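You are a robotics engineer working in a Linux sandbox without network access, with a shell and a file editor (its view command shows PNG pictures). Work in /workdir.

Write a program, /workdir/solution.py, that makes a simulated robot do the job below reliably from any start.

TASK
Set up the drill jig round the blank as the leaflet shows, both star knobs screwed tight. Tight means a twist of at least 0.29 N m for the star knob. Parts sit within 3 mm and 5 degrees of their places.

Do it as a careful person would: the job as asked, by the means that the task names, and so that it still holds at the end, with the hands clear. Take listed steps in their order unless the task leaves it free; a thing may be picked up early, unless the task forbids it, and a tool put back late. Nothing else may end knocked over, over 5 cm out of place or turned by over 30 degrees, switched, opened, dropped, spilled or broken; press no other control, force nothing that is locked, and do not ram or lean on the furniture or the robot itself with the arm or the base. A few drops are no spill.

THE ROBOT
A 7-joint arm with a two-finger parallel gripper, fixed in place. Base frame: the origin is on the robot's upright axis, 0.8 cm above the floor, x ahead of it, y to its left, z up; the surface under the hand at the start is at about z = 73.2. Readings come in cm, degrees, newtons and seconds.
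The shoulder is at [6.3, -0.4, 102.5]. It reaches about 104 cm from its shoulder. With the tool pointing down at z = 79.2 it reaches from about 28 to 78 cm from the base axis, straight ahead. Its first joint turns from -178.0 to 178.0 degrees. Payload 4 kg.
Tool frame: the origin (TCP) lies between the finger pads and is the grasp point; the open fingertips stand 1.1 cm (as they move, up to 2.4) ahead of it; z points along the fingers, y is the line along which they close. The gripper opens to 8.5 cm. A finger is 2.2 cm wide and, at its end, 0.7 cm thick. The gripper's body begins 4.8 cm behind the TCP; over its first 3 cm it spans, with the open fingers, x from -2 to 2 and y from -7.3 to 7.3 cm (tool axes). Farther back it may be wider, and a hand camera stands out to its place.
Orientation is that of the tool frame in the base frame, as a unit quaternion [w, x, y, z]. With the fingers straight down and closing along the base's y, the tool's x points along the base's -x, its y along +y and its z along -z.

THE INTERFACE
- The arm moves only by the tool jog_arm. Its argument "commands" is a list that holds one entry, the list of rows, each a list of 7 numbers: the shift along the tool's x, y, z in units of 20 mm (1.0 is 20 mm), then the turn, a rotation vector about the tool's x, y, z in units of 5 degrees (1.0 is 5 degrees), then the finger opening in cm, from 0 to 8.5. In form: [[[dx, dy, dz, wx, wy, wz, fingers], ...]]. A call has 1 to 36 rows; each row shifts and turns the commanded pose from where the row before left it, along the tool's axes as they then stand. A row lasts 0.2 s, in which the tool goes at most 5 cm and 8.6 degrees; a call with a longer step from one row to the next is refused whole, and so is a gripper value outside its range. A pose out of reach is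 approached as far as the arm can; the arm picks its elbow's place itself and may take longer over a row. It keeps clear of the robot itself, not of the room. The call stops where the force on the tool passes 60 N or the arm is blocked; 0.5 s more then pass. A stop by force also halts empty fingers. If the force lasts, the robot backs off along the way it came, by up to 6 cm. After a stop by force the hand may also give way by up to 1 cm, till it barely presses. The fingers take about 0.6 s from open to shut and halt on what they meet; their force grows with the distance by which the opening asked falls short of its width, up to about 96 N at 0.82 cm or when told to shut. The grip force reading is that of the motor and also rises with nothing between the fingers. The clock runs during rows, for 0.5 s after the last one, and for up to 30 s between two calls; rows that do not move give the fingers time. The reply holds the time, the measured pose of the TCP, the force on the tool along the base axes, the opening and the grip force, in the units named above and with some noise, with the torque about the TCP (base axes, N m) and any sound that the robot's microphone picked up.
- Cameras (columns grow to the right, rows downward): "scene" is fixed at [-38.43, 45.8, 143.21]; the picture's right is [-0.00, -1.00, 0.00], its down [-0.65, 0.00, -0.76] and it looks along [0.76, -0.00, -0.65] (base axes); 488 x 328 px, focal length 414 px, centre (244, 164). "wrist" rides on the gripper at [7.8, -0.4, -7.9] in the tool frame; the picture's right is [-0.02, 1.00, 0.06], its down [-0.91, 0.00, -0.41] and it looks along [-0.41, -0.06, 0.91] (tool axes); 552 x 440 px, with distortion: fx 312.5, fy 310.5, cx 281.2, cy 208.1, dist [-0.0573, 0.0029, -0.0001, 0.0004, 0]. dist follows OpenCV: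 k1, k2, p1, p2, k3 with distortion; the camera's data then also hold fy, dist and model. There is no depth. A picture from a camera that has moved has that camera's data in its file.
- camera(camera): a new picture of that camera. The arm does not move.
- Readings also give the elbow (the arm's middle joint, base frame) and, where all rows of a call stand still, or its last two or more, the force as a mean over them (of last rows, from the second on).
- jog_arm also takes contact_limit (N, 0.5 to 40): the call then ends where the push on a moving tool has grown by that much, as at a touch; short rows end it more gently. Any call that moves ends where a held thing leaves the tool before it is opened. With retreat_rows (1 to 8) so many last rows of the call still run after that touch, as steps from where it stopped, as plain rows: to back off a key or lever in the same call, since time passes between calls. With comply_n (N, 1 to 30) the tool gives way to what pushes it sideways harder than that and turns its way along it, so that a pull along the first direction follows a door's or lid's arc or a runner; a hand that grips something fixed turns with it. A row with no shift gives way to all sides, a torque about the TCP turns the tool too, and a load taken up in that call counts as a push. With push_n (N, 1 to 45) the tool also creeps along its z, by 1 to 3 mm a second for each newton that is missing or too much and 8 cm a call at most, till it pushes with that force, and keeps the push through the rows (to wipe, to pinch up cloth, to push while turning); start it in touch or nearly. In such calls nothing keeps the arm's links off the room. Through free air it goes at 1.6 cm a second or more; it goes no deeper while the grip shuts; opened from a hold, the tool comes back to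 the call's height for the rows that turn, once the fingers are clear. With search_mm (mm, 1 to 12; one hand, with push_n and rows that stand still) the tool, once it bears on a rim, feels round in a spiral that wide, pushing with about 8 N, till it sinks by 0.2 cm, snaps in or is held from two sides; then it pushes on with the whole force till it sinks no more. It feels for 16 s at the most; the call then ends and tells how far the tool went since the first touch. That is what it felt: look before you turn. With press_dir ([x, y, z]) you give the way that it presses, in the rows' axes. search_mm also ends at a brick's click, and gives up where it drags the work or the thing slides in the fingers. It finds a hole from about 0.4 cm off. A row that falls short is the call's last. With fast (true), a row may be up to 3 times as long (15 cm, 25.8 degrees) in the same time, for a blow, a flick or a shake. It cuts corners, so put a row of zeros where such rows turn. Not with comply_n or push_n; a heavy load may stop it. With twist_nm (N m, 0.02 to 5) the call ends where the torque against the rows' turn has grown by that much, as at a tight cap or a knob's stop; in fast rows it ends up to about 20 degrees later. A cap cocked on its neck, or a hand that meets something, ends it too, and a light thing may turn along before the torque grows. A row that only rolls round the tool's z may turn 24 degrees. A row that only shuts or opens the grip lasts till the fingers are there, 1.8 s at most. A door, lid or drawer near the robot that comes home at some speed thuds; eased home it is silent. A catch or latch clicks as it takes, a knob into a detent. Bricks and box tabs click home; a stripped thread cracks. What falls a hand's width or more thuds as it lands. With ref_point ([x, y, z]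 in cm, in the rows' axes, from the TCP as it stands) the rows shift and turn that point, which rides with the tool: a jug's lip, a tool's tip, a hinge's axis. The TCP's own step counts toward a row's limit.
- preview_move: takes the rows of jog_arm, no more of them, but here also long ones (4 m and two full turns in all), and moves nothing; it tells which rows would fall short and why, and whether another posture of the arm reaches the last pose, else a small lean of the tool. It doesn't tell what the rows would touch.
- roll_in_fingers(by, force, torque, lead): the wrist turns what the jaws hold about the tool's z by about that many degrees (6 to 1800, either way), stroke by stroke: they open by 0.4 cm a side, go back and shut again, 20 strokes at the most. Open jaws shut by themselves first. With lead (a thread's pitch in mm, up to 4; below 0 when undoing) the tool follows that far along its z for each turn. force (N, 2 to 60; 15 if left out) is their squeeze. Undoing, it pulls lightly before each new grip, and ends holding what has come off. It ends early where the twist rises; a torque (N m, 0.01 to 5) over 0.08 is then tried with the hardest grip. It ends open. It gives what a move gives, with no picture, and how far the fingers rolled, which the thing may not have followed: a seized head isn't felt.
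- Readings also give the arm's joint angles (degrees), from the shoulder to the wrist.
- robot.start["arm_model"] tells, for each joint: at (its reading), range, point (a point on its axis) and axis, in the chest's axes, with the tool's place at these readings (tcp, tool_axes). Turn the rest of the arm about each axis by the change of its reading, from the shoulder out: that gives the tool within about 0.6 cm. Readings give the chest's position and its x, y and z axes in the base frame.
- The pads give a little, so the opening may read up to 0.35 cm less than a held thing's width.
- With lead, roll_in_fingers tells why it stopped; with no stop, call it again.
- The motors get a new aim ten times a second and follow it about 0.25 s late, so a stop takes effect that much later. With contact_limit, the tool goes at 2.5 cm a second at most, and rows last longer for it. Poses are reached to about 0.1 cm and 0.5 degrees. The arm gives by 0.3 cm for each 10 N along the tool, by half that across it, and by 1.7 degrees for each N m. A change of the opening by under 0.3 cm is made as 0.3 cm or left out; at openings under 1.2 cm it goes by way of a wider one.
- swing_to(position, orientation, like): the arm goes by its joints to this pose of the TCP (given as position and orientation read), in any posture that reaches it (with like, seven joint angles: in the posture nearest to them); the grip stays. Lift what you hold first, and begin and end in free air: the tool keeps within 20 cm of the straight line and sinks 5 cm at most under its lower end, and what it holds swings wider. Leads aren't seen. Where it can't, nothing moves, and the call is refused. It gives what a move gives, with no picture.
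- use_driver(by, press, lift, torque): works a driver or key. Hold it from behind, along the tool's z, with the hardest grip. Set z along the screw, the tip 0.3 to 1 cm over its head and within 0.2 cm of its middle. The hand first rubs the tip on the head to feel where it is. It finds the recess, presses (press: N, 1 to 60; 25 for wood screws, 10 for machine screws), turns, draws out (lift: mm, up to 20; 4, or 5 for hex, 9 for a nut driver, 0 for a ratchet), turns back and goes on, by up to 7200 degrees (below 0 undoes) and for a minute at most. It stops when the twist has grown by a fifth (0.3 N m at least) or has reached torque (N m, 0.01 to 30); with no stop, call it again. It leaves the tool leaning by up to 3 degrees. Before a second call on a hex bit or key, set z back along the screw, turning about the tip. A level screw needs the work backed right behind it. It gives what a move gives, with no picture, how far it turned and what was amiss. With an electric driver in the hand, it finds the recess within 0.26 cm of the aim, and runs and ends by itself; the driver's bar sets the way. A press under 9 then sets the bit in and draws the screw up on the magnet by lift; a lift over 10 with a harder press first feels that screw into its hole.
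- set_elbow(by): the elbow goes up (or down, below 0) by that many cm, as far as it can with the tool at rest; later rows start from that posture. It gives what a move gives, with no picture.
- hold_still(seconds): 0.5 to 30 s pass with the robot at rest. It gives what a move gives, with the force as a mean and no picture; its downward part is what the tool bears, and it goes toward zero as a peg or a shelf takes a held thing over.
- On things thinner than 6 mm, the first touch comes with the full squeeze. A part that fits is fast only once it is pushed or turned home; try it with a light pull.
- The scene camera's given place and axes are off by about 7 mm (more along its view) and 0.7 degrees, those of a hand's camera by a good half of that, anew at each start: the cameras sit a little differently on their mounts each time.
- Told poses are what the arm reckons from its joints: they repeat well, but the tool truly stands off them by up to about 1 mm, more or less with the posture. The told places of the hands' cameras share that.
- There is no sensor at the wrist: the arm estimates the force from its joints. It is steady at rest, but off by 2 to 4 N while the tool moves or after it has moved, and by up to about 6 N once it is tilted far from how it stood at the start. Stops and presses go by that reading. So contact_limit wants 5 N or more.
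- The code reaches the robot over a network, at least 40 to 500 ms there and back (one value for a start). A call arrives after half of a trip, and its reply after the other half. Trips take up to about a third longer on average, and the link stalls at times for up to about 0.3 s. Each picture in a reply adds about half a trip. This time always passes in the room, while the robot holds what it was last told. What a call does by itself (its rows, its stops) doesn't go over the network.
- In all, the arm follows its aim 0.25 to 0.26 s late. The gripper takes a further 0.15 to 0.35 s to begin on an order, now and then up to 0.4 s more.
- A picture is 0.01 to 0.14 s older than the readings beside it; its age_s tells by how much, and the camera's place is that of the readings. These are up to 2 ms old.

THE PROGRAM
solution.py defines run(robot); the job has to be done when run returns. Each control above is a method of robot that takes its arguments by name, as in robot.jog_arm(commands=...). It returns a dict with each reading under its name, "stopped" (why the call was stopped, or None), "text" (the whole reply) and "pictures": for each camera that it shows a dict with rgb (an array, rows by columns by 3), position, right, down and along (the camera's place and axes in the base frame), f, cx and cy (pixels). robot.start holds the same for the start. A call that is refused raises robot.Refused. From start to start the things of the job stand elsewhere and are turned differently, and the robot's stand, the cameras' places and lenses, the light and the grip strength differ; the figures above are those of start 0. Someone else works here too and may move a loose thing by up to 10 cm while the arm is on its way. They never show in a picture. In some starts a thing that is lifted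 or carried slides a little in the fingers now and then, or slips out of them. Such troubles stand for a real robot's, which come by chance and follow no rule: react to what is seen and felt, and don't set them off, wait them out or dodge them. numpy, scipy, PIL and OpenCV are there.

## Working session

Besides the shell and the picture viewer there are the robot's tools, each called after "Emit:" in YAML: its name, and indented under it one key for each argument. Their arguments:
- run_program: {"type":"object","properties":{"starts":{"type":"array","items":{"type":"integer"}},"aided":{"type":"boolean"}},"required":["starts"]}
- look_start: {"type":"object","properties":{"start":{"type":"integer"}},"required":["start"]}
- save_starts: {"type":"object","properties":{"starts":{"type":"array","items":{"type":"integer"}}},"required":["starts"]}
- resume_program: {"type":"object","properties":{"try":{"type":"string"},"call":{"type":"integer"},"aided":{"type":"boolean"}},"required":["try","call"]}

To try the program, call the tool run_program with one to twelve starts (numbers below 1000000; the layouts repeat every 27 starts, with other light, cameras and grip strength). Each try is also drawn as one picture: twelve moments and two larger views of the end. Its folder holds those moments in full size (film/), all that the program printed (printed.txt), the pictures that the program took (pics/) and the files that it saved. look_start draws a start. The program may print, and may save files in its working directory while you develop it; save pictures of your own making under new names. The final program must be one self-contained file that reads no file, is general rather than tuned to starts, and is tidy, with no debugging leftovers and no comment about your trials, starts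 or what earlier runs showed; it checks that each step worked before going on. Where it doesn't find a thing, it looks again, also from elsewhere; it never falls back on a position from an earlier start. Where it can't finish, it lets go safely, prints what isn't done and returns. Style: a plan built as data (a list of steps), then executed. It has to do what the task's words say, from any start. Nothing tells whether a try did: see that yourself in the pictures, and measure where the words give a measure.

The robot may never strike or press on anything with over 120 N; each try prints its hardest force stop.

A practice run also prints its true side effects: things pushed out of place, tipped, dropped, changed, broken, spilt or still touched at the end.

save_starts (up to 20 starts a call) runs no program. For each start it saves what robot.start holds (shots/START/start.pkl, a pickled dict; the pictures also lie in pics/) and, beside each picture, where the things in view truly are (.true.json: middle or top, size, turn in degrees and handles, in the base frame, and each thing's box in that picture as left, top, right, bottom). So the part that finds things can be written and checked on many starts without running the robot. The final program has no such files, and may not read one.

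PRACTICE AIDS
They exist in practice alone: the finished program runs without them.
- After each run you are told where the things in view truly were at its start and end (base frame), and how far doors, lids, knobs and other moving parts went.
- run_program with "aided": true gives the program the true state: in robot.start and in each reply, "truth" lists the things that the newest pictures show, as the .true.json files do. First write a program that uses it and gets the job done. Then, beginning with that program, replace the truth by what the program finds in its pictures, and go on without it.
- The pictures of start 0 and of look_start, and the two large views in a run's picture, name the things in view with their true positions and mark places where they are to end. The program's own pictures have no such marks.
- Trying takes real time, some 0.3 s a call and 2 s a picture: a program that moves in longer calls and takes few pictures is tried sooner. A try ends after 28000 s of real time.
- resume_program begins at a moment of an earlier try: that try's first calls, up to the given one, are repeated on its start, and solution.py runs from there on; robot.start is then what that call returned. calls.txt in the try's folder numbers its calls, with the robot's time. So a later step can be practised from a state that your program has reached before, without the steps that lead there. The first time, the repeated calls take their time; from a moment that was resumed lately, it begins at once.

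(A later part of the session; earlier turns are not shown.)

View /tmp/a.png

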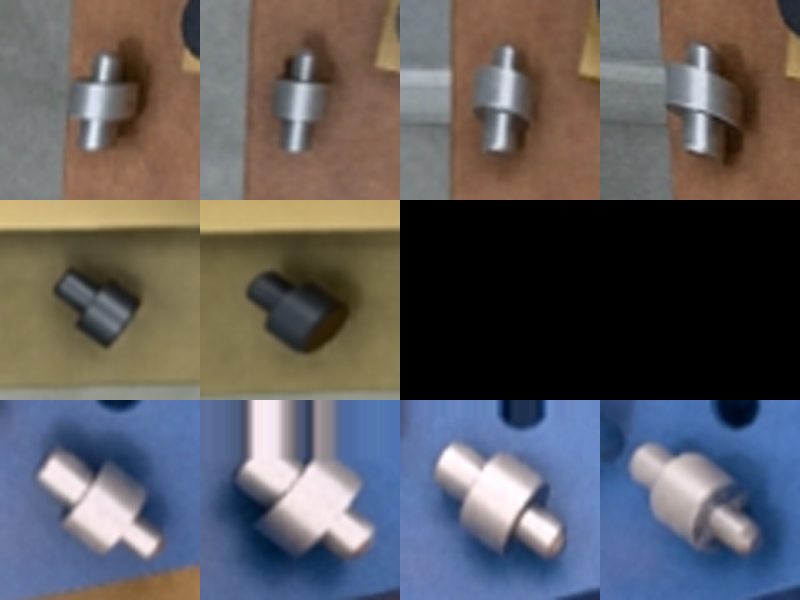

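```bash
cd /workdir && wc -l src/*.py && cat src/a_head.py
```

```text
  294 src/a_head.py
  369 src/b_vision.py
  114 src/c_arm.py
  374 src/d_job.py
 1151 total
"""Set up the drill jig round the blank as the leaflet shows, both star knobs screwed tight.

The hand camera is calibrated on the jig base, the table is surveyed, and each step of PLAN is
then fetched, aligned by sight, put in by feel and checked. Units: cm, degrees, N.
"""
from dataclasses import dataclass, replace
from functools import cached_property
from itertools import product

import cv2
import numpy as np
from scipy import ndimage
from scipy.optimize import least_squares
from scipy.spatial.transform import Rotation


@dataclass(frozen=True, eq=False)
class Kind:
    """A part's shape at scale 1; z counts up from its foot."""
    name: str
    tints: tuple        # the ranges of its face's colour, see tint()
    face: float         # height of its broad top face
    drums: tuple = ()   # upright cylinders: x, radius, foot, top
    block: tuple = ()   # length, width, height
    holes: tuple = ()   # in the face: x, y, radius
    lobes: float = 0    # depth of the six notches round the last drum
    width: float = 0    # between the pads
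    low: float = 0      # how far down the fingertips reach
    rest: float = 0     # the height of the stand that it may be kept on


BLUE = ((-2, -.2), (-2, -.1), (-2, 2))
RED = ((.6, 3), (-.4, 3), (-2, 2))
ORANGE = ((.35, .8), (.3, 3), (-.2, 2))
GOLD = ((0, .45), (.4, 4), (-.6, 2))
STEEL = ((-.15, .15), (-.15, .15), (-.4, 2))
BLACK = ((-.15, .15), (-.2, .15), (-3, -.65))

BASE = Kind("jig base", BLUE, 1.8, ((-9, .5, 1.8, 7.3), (9, .5, 1.8, 7.3)), (22.4, 9, 1.8),
            ((-5.6, 0, .565), (5.6, 0, .565), (0, -1.7, .565), (0, 1.7, .565)))
BUTTON = Kind("rest button", BLACK, 2.3, ((0, .46, 0, 1.1), (0, .885, 1.1, 2.3)),
              width=1.78, low=1.4)
PIN = Kind("locating pin", STEEL, 2.3, ((0, .48, 0, 1.1), (0, .885, 1.1, 2.3), (0, .38, 2.3, 3.2)),
           width=1.78, low=1.4)
BLANK = Kind("blank", STEEL, 1.2, block=(13.6, 5.4, 1.2), holes=((-5.6, 0, .425), (5.6, 0, .425)),
             width=5.4, low=.25)
SPACER = Kind("spacer", STEEL, 3, ((0, 1.1, 0, 3),), holes=((0, 0, .55),), width=2.2, low=1.4)
PLATE = Kind("bush plate", ORANGE, 1, block=(21.2, 4, 1),
             holes=((-9, 0, .545), (-4.2, 0, .785), (-1.4, 0, .935),
                    (1.4, 0, .935), (4.2, 0, .785), (9, 0, .545)), width=4, low=.2, rest=1.15)
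GOLD_BUSH = Kind("gold bush", GOLD, 2.3, ((0, .73, 0, 1.2), (0, 1.05, 1.2, 2.3)),
                 holes=((0, 0, .28),), width=2.08, low=1.5)
BLACK_BUSH = Kind("black bush", BLACK, 2.3, ((0, .88, 0, 1.2), (0, 1.2, 1.2, 2.3)),
                  holes=((0, 0, .45),), width=2.38, low=1.5)
WASHER = Kind("washer", BLACK, .5, ((0, 1.4, 0, .5),), holes=((0, 0, .53),), width=2.8, low=-.2, rest=1.5)
KNOB = Kind("star knob", RED, 2.9, ((0, 1, 0, 1.75), (0, 2.03, 1.75, 2.9)), lobes=.33,
            width=3.65, low=1.55)


@dataclass(frozen=True, eq=False)
class Step:
    """One part put in its place, in the frame of the base at scale 1."""
    panel: int          # the leaflet's picture
    kind: Kind
    seat: tuple         # where the part's foot ends
    entry: float        # how far above the seat it first meets its hole, pin or stud
    push: float = 18    # the force that it may take to go home
    screw: bool = False


PLAN = [
    Step(2, BUTTON, (0, 1.7, .7), 1.1, 30),
    Step(2, BUTTON, (0, -1.7, .7), 1.1, 30),
    Step(3, PIN, (-5.6, 0, .7), 1.1, 42),
    Step(3, PIN, (5.6, 0, .7), 1.1, 42),
    Step(4, BLANK, (0, 0, 3), 1),
    Step(5, SPACER, (-9, 0, 1.8), 5.5),
    Step(5, SPACER, (9, 0, 1.8), 5.5),
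    Step(6, PLATE, (0, 0, 4.8), 2.5),
    Step(7, GOLD_BUSH, (-4.2, 0, 4.6), 1.2, 30),
    Step(7, GOLD_BUSH, (4.2, 0, 4.6), 1.2, 30),
    Step(7, BLACK_BUSH, (-1.4, 0, 4.6), 1.2, 30),
    Step(7, BLACK_BUSH, (1.4, 0, 4.6), 1.2, 30),
    Step(8, WASHER, (-9, 0, 5.8), 1.5),
    Step(8, WASHER, (9, 0, 5.8), 1.5),
    Step(9, KNOB, (-9, 0, 6.3), 1, screw=True),
    Step(9, KNOB, (9, 0, 6.3), 1, screw=True),
]

TABLE_GUESS = 74.0      # only aims the first pictures
WIDE = 8.5              # the gripper's full opening
BEVEL = .04             # by which a round face looks smaller than its drum
TIGHT = .45             # N m; the task asks for 0.29
PITCH = 1.5             # of the studs' thread, mm
UP = np.array([0., 0., 1.])


class Trouble(Exception):
    """A step did not go as it should."""


# ---------------------------------------------------------------- geometry

def wrap(angle, period=360):
    return (angle + period / 2) % period - period / 2


def turn(vector):
    return Rotation.from_rotvec(vector, degrees=True).as_matrix()


def rot_z(angle):
    c, s = np.cos(np.radians(angle)), np.sin(np.radians(angle))
    return np.array([[c, -s, 0], [s, c, 0], [0, 0, 1]])


def heading(vector):
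    return np.degrees(np.arctan2(vector[1], vector[0]))


def norm(vectors):
    return np.linalg.norm(vectors, axis=-1)


def tip_reach(opening):
    """How far the fingertips stand ahead of the TCP."""
    return 1.1 + 5.5 * (np.sqrt(1 - ((opening / 2 - .5) / 5.715) ** 2) - .754)


def ring(centre, radius, lobes=0.):
    """Points of a level circle, each followed by its tangent."""
    a = np.linspace(0, 2 * np.pi, int(12 + 24 * radius), endpoint=False)
    out = np.stack([np.cos(a), np.sin(a), 0 * a], 1)
    r = radius - lobes * (1 - np.cos(6 * a[:, None])) / 2
    along = r * np.cross(UP, out) - 3 * lobes * np.sin(6 * a[:, None]) * out
    return np.hstack([centre + r * out, along / norm(along)[:, None]])


def segment(a, b, gap=.3):
    """Points of a straight edge, each followed by its tangent."""
    a, b = np.array(a, float), np.array(b, float)
    count = max(2, int(norm(b - a) / gap))
    share = (np.arange(count)[:, None] + 1) / (count + 1)
    return np.hstack([a + (b - a) * share, np.tile((b - a) / norm(b - a), (count, 1))])


def slab(start, way, low, high):
    """Where lines enter and leave the space between two planes."""
    way = np.where(np.abs(way) < 1e-9, 1e-9, way)
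    a, b = (low - start) / way, (high - start) / way
    return np.minimum(a, b), np.maximum(a, b)


@dataclass
class Pose:
    """A place and attitude of the tool."""
    at: np.ndarray
    axes: np.ndarray

    def world(self, points):
        return self.at + points @ self.axes.T

    def local(self, points):
        return (points - self.at) @ self.axes

    def raised(self, height):
        return Pose(self.at + height * UP, self.axes)

    def backed(self, distance):
        return Pose(self.at - distance * self.axes[:, 2], self.axes)

    def take(self, body):
        """A body of the room in the tool's frame."""
        return replace(body, at=self.local(body.at), axes=self.axes.T @ body.axes)

    def carry(self, body):
        """A body of the tool's frame in the room."""
        return replace(body, at=self.world(body.at), axes=self.axes @ body.axes)


@dataclass(eq=False)
class Body:
    """A part at some place."""
    kind: Kind
    at: np.ndarray
    axes: np.ndarray
    scale: float
    match: float = 0.   # the share of its outline that the pictures confirm

    @property
    def yaw(self):
        return heading(self.axes[:, 0])

    @property
    def top(self):
        return self.world(self.kind.face * UP)

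    @property
    def middle(self):
        return self.world(self.kind.face / 2 * UP)

    @property
    def opening(self):
        """The opening of the fingers that go round it."""
        return (self.kind.width + self.kind.lobes) * self.scale + 1.3

    def world(self, points):
        return self.at + self.scale * np.asarray(points, float) @ self.axes.T

    def local(self, points):
        return (points - self.at) @ self.axes / self.scale

    def moved(self, change, frame):
        """The body shifted, turned about the middle of its face and scaled, in a frame's axes."""
        axes, scale = turn(frame @ change[3:6]) @ self.axes, self.scale + change[6]
        at = self.top + frame @ change[:3] - scale * self.kind.face * axes[:, 2]
        return replace(self, at=at, axes=axes, scale=scale)

    def face_edges(self):
        kind = self.kind
        edges = [ring((x, y, kind.face), r) for x, y, r in kind.holes]
        edges += [ring((x, 0, top), r - BEVEL, kind.lobes) for x, r, _, top in kind.drums if top == kind.face]
        if kind.block:
            corners = np.array([[-.5, -.5, 1], [.5, -.5, 1], [.5, .5, 1], [-.5, .5, 1]]) * kind.block
            edges += [segment(corners[i - 1], corners[i], .5) for i in range(4)]
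        return np.vstack(edges)

    def rims(self):
        """Points on the upper edges, in the room."""
        tops = [ring((x, 0, top), r) for x, r, _, top in self.kind.drums if top > self.kind.face]
        return self.world(np.vstack([self.face_edges(), *tops])[:, :3])

    def outline(self, eye):
        """The edges that show from an eye point, in the body's own frame."""
        edges = [self.face_edges()]
        for x, r, foot, top in () if self.kind.block else self.kind.drums:
            lobes = self.kind.lobes if top == self.kind.face else 0
            edges.append(ring((x, 0, top if top > self.kind.face else foot), r, lobes))
            sight = self.local(eye) - [x, 0, 0]
            if norm(sight[:2]) > 3 * r and not lobes:
                for side in (-1, 1):
                    out = r * rot_z(heading(sight) + side * np.degrees(np.arccos(r / norm(sight[:2]))))[:, 0]
                    edges.append(segment(out + [x, 0, foot], out + [x, 0, top]))
        edges = np.vstack(edges)
        return edges[~self.hides(self.world(edges[:, :3]), eye, -.02)]

    def hides(self, points, eye, margin):
        """Which points the body, grown by a margin, hides from an eye point."""
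        start = self.local(points)
        way = self.local(eye) - start
        hidden = np.zeros(len(start), bool)
        if self.kind.block:
            size = np.array(self.kind.block)
            near, far = slab(start, way, size * [-.5, -.5, 0] - margin, size * [.5, .5, 1] + margin)
            hidden |= np.maximum(near.max(1), 0) < np.minimum(far.min(1), 1)
        for x, r, foot, top in self.kind.drums:
            r += margin - (self.kind.lobes if margin < 0 and top == self.kind.face else 0)
            flat, speed = start[:, :2] - [x, 0], (way[:, :2] ** 2).sum(1) + 1e-9
            closest = -(flat * way[:, :2]).sum(1) / speed
            half = np.sqrt(np.maximum(closest ** 2 - ((flat ** 2).sum(1) - r * r) / speed, 0))
            near, far = slab(start[:, 2], way[:, 2], foot - margin, top + margin)
            hidden |= np.maximum(near, closest - half).clip(0) < np.minimum(far, closest + half).clip(None, 1)
        return hidden

    def distance(self, points):
        """How far points lie outside the body."""
        p = self.local(points)
        gaps = [np.maximum(norm(p[..., :2] - [x, 0]) - r, np.maximum(p[..., 2] - top, foot - p[..., 2]))
                for x, r, foot, top in self.kind.drums]
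        if self.kind.block:
            half = np.array(self.kind.block) / 2
            gaps.append((np.abs(p - half * UP) - half).max(-1))
        return self.scale * np.min(gaps, 0)


@dataclass
class Leaflet:
    """The leaflet's wedge: x points behind its lower edge, y along it from the middle."""
    at: np.ndarray
    axes: np.ndarray
    half: float

    def grid(self, ups, sides):
        """Points on its face, which leans back."""
        return self.at + np.array([[[.51 * up, side, .86 * up] for side in sides] for up in ups]) @ self.axes.T

    @cached_property
    def points(self):
        """Points all over its face and its two side walls."""
        face = self.grid(np.arange(0, 34, 1.3), np.linspace(-self.half, self.half, 34))
        walls = [edge - drop * UP for edge in face[:, [0, -1]] for drop in np.arange(1.3, edge[0, 2] - self.at[2], 1.3)]
        return np.vstack([*face, *walls])
```

```bash
cd /workdir && cat src/b_vision.py
```

```text
# ---------------------------------------------------------------- pictures

def tool_pose(reading):
    w, x, y, z = reading["orientation"]
    return Pose(np.array(reading["position"], float), Rotation.from_quat([x, y, z, w]).as_matrix())


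def camera_pose(picture):
    axes = np.array([picture["right"], picture["down"], picture["along"]]).T
    return np.array(picture["position"], float), Rotation.from_matrix(axes).as_matrix()


class Mount:
    """The hand camera's told place on the tool, and its error (shift, turn) in the camera's axes."""

    def __init__(self, reading, picture):
        tool, (eye, axes) = tool_pose(reading), camera_pose(picture)
        self.at, self.axes = tool.local(eye), tool.axes.T @ axes
        self.set_error(np.zeros(6))

    def set_error(self, error):
        self.error, self.twist = error, turn(error[3:])


class View:
    """A picture with its camera; with a mount, one of the hand camera."""

    def __init__(self, picture, mount=None, opening=WIDE):
        self.image = cv2.GaussianBlur(np.asarray(picture["rgb"], np.float32), (0, 0), .8)
        self.focal = np.array([picture["f"], picture.get("fy", picture["f"])])
        self.centre = np.array([picture["cx"], picture["cy"]])
        self.lens = picture.get("dist", np.zeros(5))
        self.told_eye, self.told_axes = camera_pose(picture)
        self.mount, self.opening = mount, opening
        self.clear = np.zeros(self.image.shape[:2], np.uint8)
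        self.clear[3:-3, 3:-3] = 1
        if mount:
            axes = self.told_axes @ mount.axes.T
            self.tool = Pose(self.told_eye - axes @ mount.at, axes)
            self.mask_fingers()

    def mask(self, points):
        """Ignore the part of the picture that a convex thing covers."""
        cv2.fillConvexPoly(self.clear, cv2.convexHull(self.project(points).round().astype(np.int32)), 0)

    def mask_fingers(self):
        pad, tip = self.opening / 2, tip_reach(self.opening)
        slack = .1 if self.mount.error.any() else .6
        for side in (-1, 1):
            for half, thick, near, far in ((1.1, 1.2, 0, -4), (2, 3.2, -3.8, -8)):
                box = np.array([[x * (half + slack), side * y, tip + z] for x in (-1, 1)
                                for y in (pad - slack, pad + thick + slack) for z in (near + slack, far)])
                self.mask(self.tool.world(box))

    @property
    def eye(self):
        return self.told_eye + self.told_axes @ self.mount.error[:3] if self.mount else self.told_eye

    def project(self, points):
        axes = self.told_axes @ self.mount.twist if self.mount else self.told_axes
        p = (points - self.eye) @ axes
        depth = np.maximum(p[..., 2], .5)
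        x, y = p[..., 0] / depth, p[..., 1] / depth
        k1, k2, p1, p2, k3 = self.lens
        r2 = np.minimum(x * x + y * y, 2.5)
        gain = 1 + r2 * (k1 + r2 * (k2 + r2 * k3)) + 2 * (p1 * y + p2 * x)
        return np.stack([x * gain + p2 * r2, y * gain + p1 * r2], -1) * self.focal + self.centre

    def sees(self, pixels, mask=None):
        """Whether pixels lie in the picture and off the fingers, or in another mask."""
        mask = self.clear if mask is None else mask
        columns = pixels[..., 0].round().clip(0, mask.shape[1] - 1).astype(int)
        rows = pixels[..., 1].round().clip(0, mask.shape[0] - 1).astype(int)
        return mask[rows, columns] > 0

    def colours(self, pixels):
        return cv2.remap(self.image, pixels.astype(np.float32), None, cv2.INTER_CUBIC,
                         borderMode=cv2.BORDER_REPLICATE)

    def sample(self, points):
        """The colours of those points that are in sight."""
        pixels = self.project(points)
        return self.colours(pixels[None])[0][self.sees(pixels)]

    def seek_edges(self, points, tangents, reach):
        """For each edge point: its pixel, normal, distance to the picture's edge and that edge's weight."""
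        pixels = self.project(points)
        along = self.project(points + .01 * tangents) - pixels
        normals = along[:, ::-1] * [1, -1] / (norm(along)[:, None] + 1e-12)
        steps = np.arange(-reach - 1.5, reach + 1.51, .5)
        profile = self.colours(pixels[:, None] + normals[:, None] * steps[:, None])
        slope = norm(profile[:, 2:] - profile[:, :-2])
        before, here, after, steps = slope[:, :-2], slope[:, 1:-1], slope[:, 2:], steps[2:-2]
        peak = (here >= before) & (here > after)
        best = (peak * np.sqrt(here) * np.exp(-.5 * (steps / reach) ** 2)).argmax(1)
        before, here, after, peak = (a[np.arange(len(best)), best] for a in (before, here, after, peak))
        offset = steps[best] + .25 * peak * (before - after) / np.minimum(before - 2 * here + after, -1e-6)
        return pixels, normals, offset, peak * np.clip((here - 2) / 8, 0, 1)

    def finger_edges(self):
        """The pale side faces of the open fingers, as marks that are fixed to the tool."""
        edges, pad = [], self.opening / 2
        for side in (-1, 1):
            edges += [segment((1.1, side * (pad + y), -2), (1.1, side * (pad + y), .6)) for y in (.16, .68)]
            edges += [segment((1.1, side * (pad + .2), .75), (1.1, side * (pad + .64), .75), .1),
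                      segment((1.1, side * (pad - .12), .75), (-1.1, side * (pad - .12), .75))]
        edges = np.vstack(edges)
        return self.tool.world(edges[:, :3]), edges[:, 3:] @ self.tool.axes.T


def fit(body, views, slack, reaches=(5, 3, 2), others=(), frame=np.eye(3), mount=None):
    """Move a body till its outline lies on the pictures' edges.

    slack tells how far it may shift (3), turn (3) and scale (1). Other bodies may hide it.
    With a mount, the camera's error is fitted too.
    """
    slack = np.concatenate([slack, np.zeros(7 - len(slack)), np.full(6, .7 if mount else 0.)])
    free, change = np.flatnonzero(slack), np.zeros(13)
    error, match = mount.error if mount else None, 0.

    def apply(trial):
        if mount:
            mount.set_error(error + trial[7:])
        return body.moved(trial, frame)

    def pixels_of(trial):
        moved = apply(trial)
        return np.vstack([v.project(moved.world(p) if rides else p) for v, p, rides in marks])

    for reach in reaches:
        now, marks, found = apply(change), [], []
        for view in views:
            edges = now.outline(view.eye)
            points = now.world(edges[:, :3])
            seen = view.sees(view.project(points))
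            for other in others:
                seen &= ~other.hides(points, view.eye, .12)
            if seen.sum() >= 12:
                marks.append((view, edges[seen, :3], True))
                found.append(view.seek_edges(points[seen], edges[seen, 3:] @ now.axes.T, reach))
            if mount:
                points, tangents = view.finger_edges()
                marks.append((view, points, False))
                found.append(view.seek_edges(points, tangents, reach))
        if not found:
            return replace(body, match=0.)
        pixels, normals, offsets, strengths = (np.concatenate(part) for part in zip(*found))
        slopes = np.stack([((pixels_of(change + 1e-4 * np.eye(13)[i]) - pixels) * normals).sum(1) / 1e-4
                           for i in free], 1)
        step = np.zeros(len(free))
        for i in range(1, 9):
            weights = .3 * strengths / (1 + ((offsets - slopes @ step) / max(.5, reach / i)) ** 2)
            step = np.linalg.solve(slopes.T @ (slopes * weights[:, None]) + np.diag(slack[free] ** -2.),
                                   slopes.T @ (weights * offsets) - change[free] / slack[free] ** 2)
        change[free] += step
        match = np.mean(strengths * (np.abs(offsets - slopes @ step) < 1.3))
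    return replace(apply(change), match=match)


class Chart:
    """A level grid onto which pictures are laid, as if seen from straight above."""

    def __init__(self, centre, axes, depth, breadth, cell):
        xs, ys = np.meshgrid(np.arange(-depth, depth, cell), np.arange(-breadth, breadth, cell))
        self.points = np.dstack([xs, ys]) @ axes[:, :2].T + [*centre[:2], 0]
        self.axes, self.cell = axes, cell

    def place(self, column, row, height):
        return self.points[0, 0] + self.axes @ [column * self.cell, row * self.cell, height]

    def lay(self, view, height):
        pixels = view.project(self.points + height * UP)
        return view.colours(pixels), view.sees(pixels)

    def edge_field(self, views, height):
        """The edges that the views agree on at a height, as vectors of their doubled angle."""
        total, count = 0, 0
        for view in views:
            image, seen = self.lay(view, height)
            dx, dy = (cv2.Sobel(image, cv2.CV_32F, i, 1 - i, scale=1 / 8) for i in (1, 0))
            xx, yy, xy = (np.einsum("ijk,ijk->ij", a, b) for a, b in ((dx, dx), (dy, dy), (dx, dy)))
            total = total + np.stack([xx - yy, 2 * xy]) * (seen / (xx + yy + 50))
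            count = count + seen
        return (total / np.maximum(count, 1.5)).astype(np.float32)

    def match_face(self, field, body, yaws):
        """For each cell: how well a body's face fits the edge field there, and at which yaw."""
        edges = body.face_edges()
        half = int(norm(edges[:, :2]).max() * body.scale / self.cell) + 4
        best, best_yaw = np.full(field.shape[1:], -1.), np.zeros(field.shape[1:])
        for yaw in yaws:
            cells = (edges[:, :3] @ rot_z(yaw).T * body.scale / self.cell + half).round().astype(int)
            doubled = 2 * np.radians(heading(edges[:, 3:].T) + yaw + 90)
            score = 0
            for plane, values in zip(field, (np.cos(doubled), np.sin(doubled))):
                kernel = np.zeros((2 * half + 1,) * 2, np.float32)
                np.add.at(kernel, (cells[:, 1], cells[:, 0]), values / len(edges))
                score = score + cv2.filter2D(plane, -1, kernel, borderType=cv2.BORDER_CONSTANT)
            best_yaw[score > best] = yaw + heading(self.axes[:, 0])
            best = np.maximum(best, score)
        return best, best_yaw


# ---------------------------------------------------------------- finding things

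def spot_base(view, chart, height):
    """The broadest blue patch of a picture as a base with its face at a height, or None."""
    image, seen = chart.lay(view, height)
    red, green, blue = np.moveaxis(image, -1, 0)
    patch = seen & (blue > 1.5 * red + 8) & (blue > 1.1 * green)
    depth = ndimage.distance_transform_edt(ndimage.binary_closing(patch, iterations=int(.9 / chart.cell)))
    if depth.max() * chart.cell < 2.5:
        return None
    labels, _ = ndimage.label(depth * chart.cell > 1)
    cells = np.argwhere(labels == labels.flat[depth.argmax()])[:, ::-1]
    (column, row), sides, angle = cv2.minAreaRect(cells.astype(np.float32))
    scale = (max(sides) * chart.cell + 2) / BASE.block[0]
    axes = chart.axes @ rot_z(angle + (90 if sides[1] > sides[0] else 0))
    return Body(BASE, chart.place(column, row, height - scale * BASE.face), axes, scale)


def outline_base(view, near):
    """The bare base in one picture of the hand camera, taken to be as high as a guess, or None."""
    rough = spot_base(view, Chart(near, np.eye(3), 25, 25, .15), near[2])
    if rough is None:
        return None
    slack = [1, 1, 0, .5, .5, 4, .08]
    tries = [fit(rough.moved(np.array([x, 0, 0, 0, 0, 0, -abs(x) / 11]), rough.axes), [view], slack, (12, 7, 4, 2))
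             for x in (0, -.8, .8)]
    best = max(tries, key=lambda body: body.match)
    return best if best.match > .7 else None


def calibrate(mount, sights):
    """Find the camera's error and the base from (view, base as that view alone shows it) pairs."""
    marks = np.array([[x, y, BASE.face] for x in (-9, 0, 9) for y in (-4, 4)])
    first = replace(sights[0][1], axes=rot_z(sights[0][1].yaw))
    targets = [view.project(base.world(marks * ([1, 1, 1] if base.axes[:, 0] @ first.axes[:, 0] > 0 else [-1, -1, 1])))
               for view, base in sights]

    def apply(x):
        mount.set_error(x[5:])
        return first.moved(np.array([*x[:3], 0, 0, *x[3:5]]), np.eye(3))

    def misses(x):
        points = apply(x).world(marks)
        return np.concatenate([(view.project(points) - target).ravel()
                               for (view, _), target in zip(sights, targets)] + [x[5:]])

    base = apply(least_squares(misses, np.zeros(11), loss="soft_l1", x_scale="jac").x)
    return fit(base, [view for view, _ in sights], [1, 1, 1, 0, 0, 2, .05], (5, 4, 3, 2), mount=mount)


def find_leaflet(views, base, outward):
    """Find the leaflet behind the base by the steps from table to white at its lower edge and its sides."""
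    def rise(grid):
        """The mean step in whiteness at each inner column of a grid of points."""
        white = np.ma.stack([np.ma.array(np.log(view.colours(pixels).min(-1).clip(0) + 20), mask=~view.sees(pixels))
                             for view in views for pixels in [view.project(grid)]])
        steps = (white[..., 2:] - white[..., :-2]).clip(-.6, .6).mean(0).filled(0).mean(0)
        return np.pad(ndimage.uniform_filter1d(steps, 3), 1)

    def lower_edge(yaw):
        chart, height = Chart(base.at + 16 * rot_z(yaw)[:, 0], rot_z(yaw), 13, 17, .2), base.at[2] + .8
        steps = rise(chart.points[::3] + height * UP)
        return steps.max(), yaw, chart.place(steps.argmax(), len(chart.points) / 2, height)

    yaw = max(map(lower_edge, outward + np.arange(-45, 46, 2.5)))[1]
    strength, yaw, foot = max(map(lower_edge, yaw + np.arange(-2, 2.1, .5)))
    if strength < .12:
        return None
    sides = np.arange(-36, 36, .2)
    steps = rise(Leaflet(foot, rot_z(yaw), 0).grid(np.arange(.5, 10, .5), sides))
    pairs = (steps[:, None] - steps) * (np.abs(sides - sides[:, None] - 43) < 6)
    right, left = sides[list(np.unravel_index(pairs.argmax(), pairs.shape))]
    return Leaflet(foot + rot_z(yaw)[:, 1] * (right + left) / 2, rot_z(yaw), (left - right) / 2)


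def tint(colours):
    """Logarithms of red to green, of green to blue and of the brightness."""
    colours = colours.clip(0) + 8
    logs = np.log(colours)
    return np.stack([logs[..., 0] - logs[..., 1], logs[..., 1] - logs[..., 2], np.log(colours.mean(-1))], -1)


def table_tint(views, base):
    spots = np.vstack([base.world(ring(np.zeros(3), r)[:, :3] * [2, 1, 1]) for r in (7.5, 8.5)])
    return np.median(tint(np.vstack([view.sample(spots) for view in views])), 0)[:2]


def colour_miss(body, views, table):
    """How far a body is from its kind's colour. Faces glint, so a wall counts more for the brightness."""
    kind, tints = body.kind, []
    for view in views:
        if kind.block:
            face = wall = np.array([[x, y, 1] for x in np.linspace(-.4, .4, 9) for y in (-.35, .35)]) * kind.block
        else:
            face = ring(kind.face * UP, .36 * kind.width)[:, :3]
            wall = [rot_z(heading(body.local(view.eye)) + angle) @ [kind.width / 2, 0, max(kind.face - .6, .2)]
                    for angle in range(-40, 41, 10)]
        ground = tint(view.sample(np.vstack([ring(body.at, r + kind.width / 2)[:, :3] for r in (3, 7)])))
        ground = ground[norm(ground[:, :2] - table) < .15]
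        face, wall = (tint(view.sample(body.world(spots))) for spots in (face, wall))
        if len(face) > 6 and len(wall) and len(ground) > 12:
            face, wall, ground = (np.median(samples, 0) for samples in (face, wall, ground))
            tints.append([*face[:2], (face[2] + 2 * wall[2]) / 3 - ground[2]])
    if not tints:
        return 1.
    seen = np.median(tints, 0)
    return norm(seen - seen.clip(*np.transpose(kind.tints)))


def candidates(chart, field, model, count, allowed=True):
    """The places where a standing part's face fits the edge field best."""
    yaws = np.arange(0, 180, 1.5) if model.kind.block else np.arange(0, 60, 10) if model.kind.lobes else [0]
    score, yaw = chart.match_face(field, model, yaws)
    peaks = np.argwhere((score == ndimage.maximum_filter(score, int(2 / chart.cell))) & (score > .3) & allowed)
    peaks = sorted(peaks, key=lambda cell: -score[tuple(cell)])[:count]
    return [replace(model, at=chart.place(column, row, model.at[2]), axes=rot_z(yaw[row, column]))
            for row, column in peaks]


def confirm(body, views, table, rise=0.):
    """Fit a candidate in the nearest views and rate it by its outline and its colour."""
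    rim = body.world(body.face_edges()[:, :3])
    views = sorted((view for view in views if view.sees(view.project(rim)).mean() > .4),
                   key=lambda view: norm(view.eye - body.at))[:3]
    spin = 3 if body.kind.block or body.kind.lobes else 0
    body = fit(body, views, [.5, .5, rise, 0, 0, spin], (4, 3, 2))
    matches = [fit(body, [view], [.15, .15], (2, 2)).match for view in views]
    return replace(body, match=np.mean(matches or 0) - .6 * colour_miss(body, views, table))


def find_parts(views, chart, base, table, wanted):
    """The standing parts of the wanted kinds; where kinds compete for a place, the best fit wins."""
    fields, found = {}, []
    for large in (True, False):
        taken = [body.distance(chart.points + body.middle[2] * UP) for body in [base, *found]]
        allowed, rated = np.min(taken, 0) > .6, []
        for kind in (kind for kind in dict.fromkeys(wanted) if bool(kind.block) == large):
            for lift in {0, kind.rest}:
                model = replace(base, kind=kind, at=base.at + lift * UP, axes=np.eye(3))
                level = kind.face + lift
                if level not in fields:
                    fields[level] = chart.edge_field(views, model.top[2])
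                rated += [confirm(body, views, table, .3 if kind.rest else 0)
                          for body in candidates(chart, fields[level], model, 3 if large else 12, allowed)]
        for body in sorted(rated, key=lambda body: -body.match):
            spare = sum(other.kind is body.kind for other in found) < wanted.count(body.kind)
            if spare and body.match > .6 and all(norm((other.at - body.at)[:2]) > 1.5 for other in found):
                found.append(body)
    return found


def find_room(views, chart, bodies, table):
    """Points on the edges of unknown things, and spots of bare table, each with the room round it."""
    level, clutter = bodies[0].at[2], []
    known = np.min([body.distance(chart.points + body.middle[2] * UP) for body in bodies], 0) < 1.2
    for height in (1.2, 2.4, 3.6):
        edges = np.hypot(*chart.edge_field(views, level + height)) > .6
        clutter.append(chart.points[::2, ::2][(edges & ~known)[::2, ::2]] + (level + height) * UP)
    votes = sum(seen * np.sign(.15 - norm(tint(image)[..., :2] - table))
                for image, seen in (chart.lay(view, level) for view in views))
    bare = (votes > 0) & (np.hypot(*chart.edge_field(views, level + .6)) < .25)
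    room = ndimage.distance_transform_edt(ndimage.binary_closing(bare)) * chart.cell
    spots = np.dstack([chart.points + level * UP, room])[::8, ::8]
    return np.vstack(clutter), spots[spots[..., 3] > 1]
```

```bash
cd /workdir && cat src/c_arm.py
```

```text
# ---------------------------------------------------------------- the arm

def hand_axes(azimuth, tilt=0., lean=0.):
    """Fingers down, the camera toward the azimuth; tilt swings the fingers that way, lean across it."""
    return Rotation.from_euler("ZYX", [azimuth, -tilt, lean + 180], degrees=True).as_matrix()


def hand_angles(axes):
    azimuth, pitch, roll = Rotation.from_matrix(axes).as_euler("ZYX", degrees=True)
    return np.array([azimuth, -pitch, wrap(roll - 180)])


def hand_gaps(pose, points, opening, width=None):
    """How far points are from the hand, with its fingers anywhere between an opening and a width."""
    p, pad, tip = pose.local(points), opening / 2, tip_reach(opening)
    inner = pad if width is None else width / 2
    x, y, z = np.abs(p[:, 0]), np.abs(p[:, 1]), p[:, 2]
    boxes = ((1.1, inner, pad + .8, tip), (1.1, inner, pad + 1.4, tip - .8), (1.1, inner, pad + 2.2, tip - 2.2),
             (2, inner, pad + 3.2, tip - 3.6), (2, inner, pad / 2 + 5.2, -3.6), (2, -9, pad / 4.5 + 6.4, -5))
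    gaps = [np.max([x - half, near - y, y - far, z - front, -8.8 - z], 0) for half, near, far, front in boxes]
    gaps += [np.maximum(np.hypot(x, y) - radius, z - front) for radius, front in ((3.9, -7.5), (4.8, -13))]
    return np.min(gaps + [norm(p - [8.3, 0, -9]) - 3.3], 0)


class Arm:
    """Moves the tool and keeps what it holds, in the tool's frame."""

    def __init__(self, robot):
        self.robot, self.held, self.fingers = robot, None, WIDE
        self.note(robot.start)
        self.mount = Mount(robot.start, robot.start["pictures"]["wrist"])
        model = robot.start["arm_model"]
        joints = np.array(model["point"])
        self.shoulder = np.array([*joints[0, :2], joints[1, 2]]) + robot.start["chest position"]
        self.span = norm(joints[3] - joints[1]) + norm(joints[5] - joints[3]) - .8
        self.hand_length = norm(model["tcp"] - joints[5])

    def note(self, reading):
        self.pose, self.opening = tool_pose(reading), reading["opening"]
        self.force = np.array(reading["wrist_force"])
        if self.held and self.opening < self.held.kind.width * self.held.scale - .7:
            name, self.held = self.held.kind.name, None
            raise Trouble(f"the {name} left the fingers")
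        return reading

    def bearing(self, point):
        return heading(point - self.shoulder)

    def overreach(self, pose):
        return norm(pose.backed(self.hand_length).at - self.shoulder) - self.span

    def twist(self, pose):
        """About how far the last joint is turned from the middle of its range."""
        return wrap(heading(pose.axes[:, 0]) - self.bearing(pose.at))

    def reaches(self, pose, rise):
        return max(self.overreach(pose), self.overreach(pose.raised(rise))) < 0 and abs(self.twist(pose)) < 130

    def within_reach(self, pose):
        """The pose, drawn toward the robot as far as need be."""
        while self.overreach(pose) > 0:
            pose = Pose(pose.at - .2 * rot_z(self.bearing(pose.at))[:, 0], pose.axes)
        return pose

    def path(self, goals, stride):
        """Poses a row apart that lead through the goals."""
        def numbers(pose):
            return np.array([*pose.at, self.bearing(pose.at) + self.twist(pose), *hand_angles(pose.axes)[1:]])

        poses = [self.pose]
        for goal in goals:
            a, b = numbers(poses[-1]), numbers(goal)
            count = int(max(norm((b - a)[:3]) / stride, norm((b - a)[3:]) / 8)) + 1
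            poses += [Pose(x[:3], hand_axes(*x[3:])) for x in np.linspace(a, b, count + 1)[1:]]
        return poses

    def jog(self, rows, **options):
        rows = [[*map(float, row), float(self.fingers)] for row in rows]
        return self.note(self.robot.jog_arm(commands=[rows], **options))

    def move(self, *goals, stride=4., **options):
        """Go through poses; tell whether the tool got there without a touch that was allowed for."""
        poses = self.path(goals, stride)
        rows = [[*a.local(b.at) / 2, *Rotation.from_matrix(a.axes.T @ b.axes).as_rotvec(degrees=True) / 5]
                for a, b in zip(poses, poses[1:])]
        for first in range(0, len(rows), 36):
            stopped = self.jog(rows[first:first + 36], **options)["stopped"]
            if stopped and not options:
                raise Trouble(f"the arm {stopped}")
            if stopped:
                return False
        return True

    def push(self, force, rows, **options):
        """Press straight down."""
        return self.jog(np.zeros((rows, 6)), push_n=force, press_dir=(-UP @ self.pose.axes).tolist(), **options)

    def grip(self, opening):
        self.fingers = min(opening, WIDE)
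        self.jog(np.zeros((1, 6)))

    def release(self):
        self.held = None
        self.grip(self.opening + 1.1)

    def look(self):
        return View(self.robot.camera(camera="wrist")["pictures"]["wrist"], self.mount, self.opening)

    def viewpoint(self, target, distance, azimuth, tilt):
        """The pose whose camera has a point in the middle of its picture."""
        axes = hand_axes(azimuth, tilt)
        return Pose(target - axes @ (distance * self.mount.axes[:, 2] + self.mount.at), axes)
```

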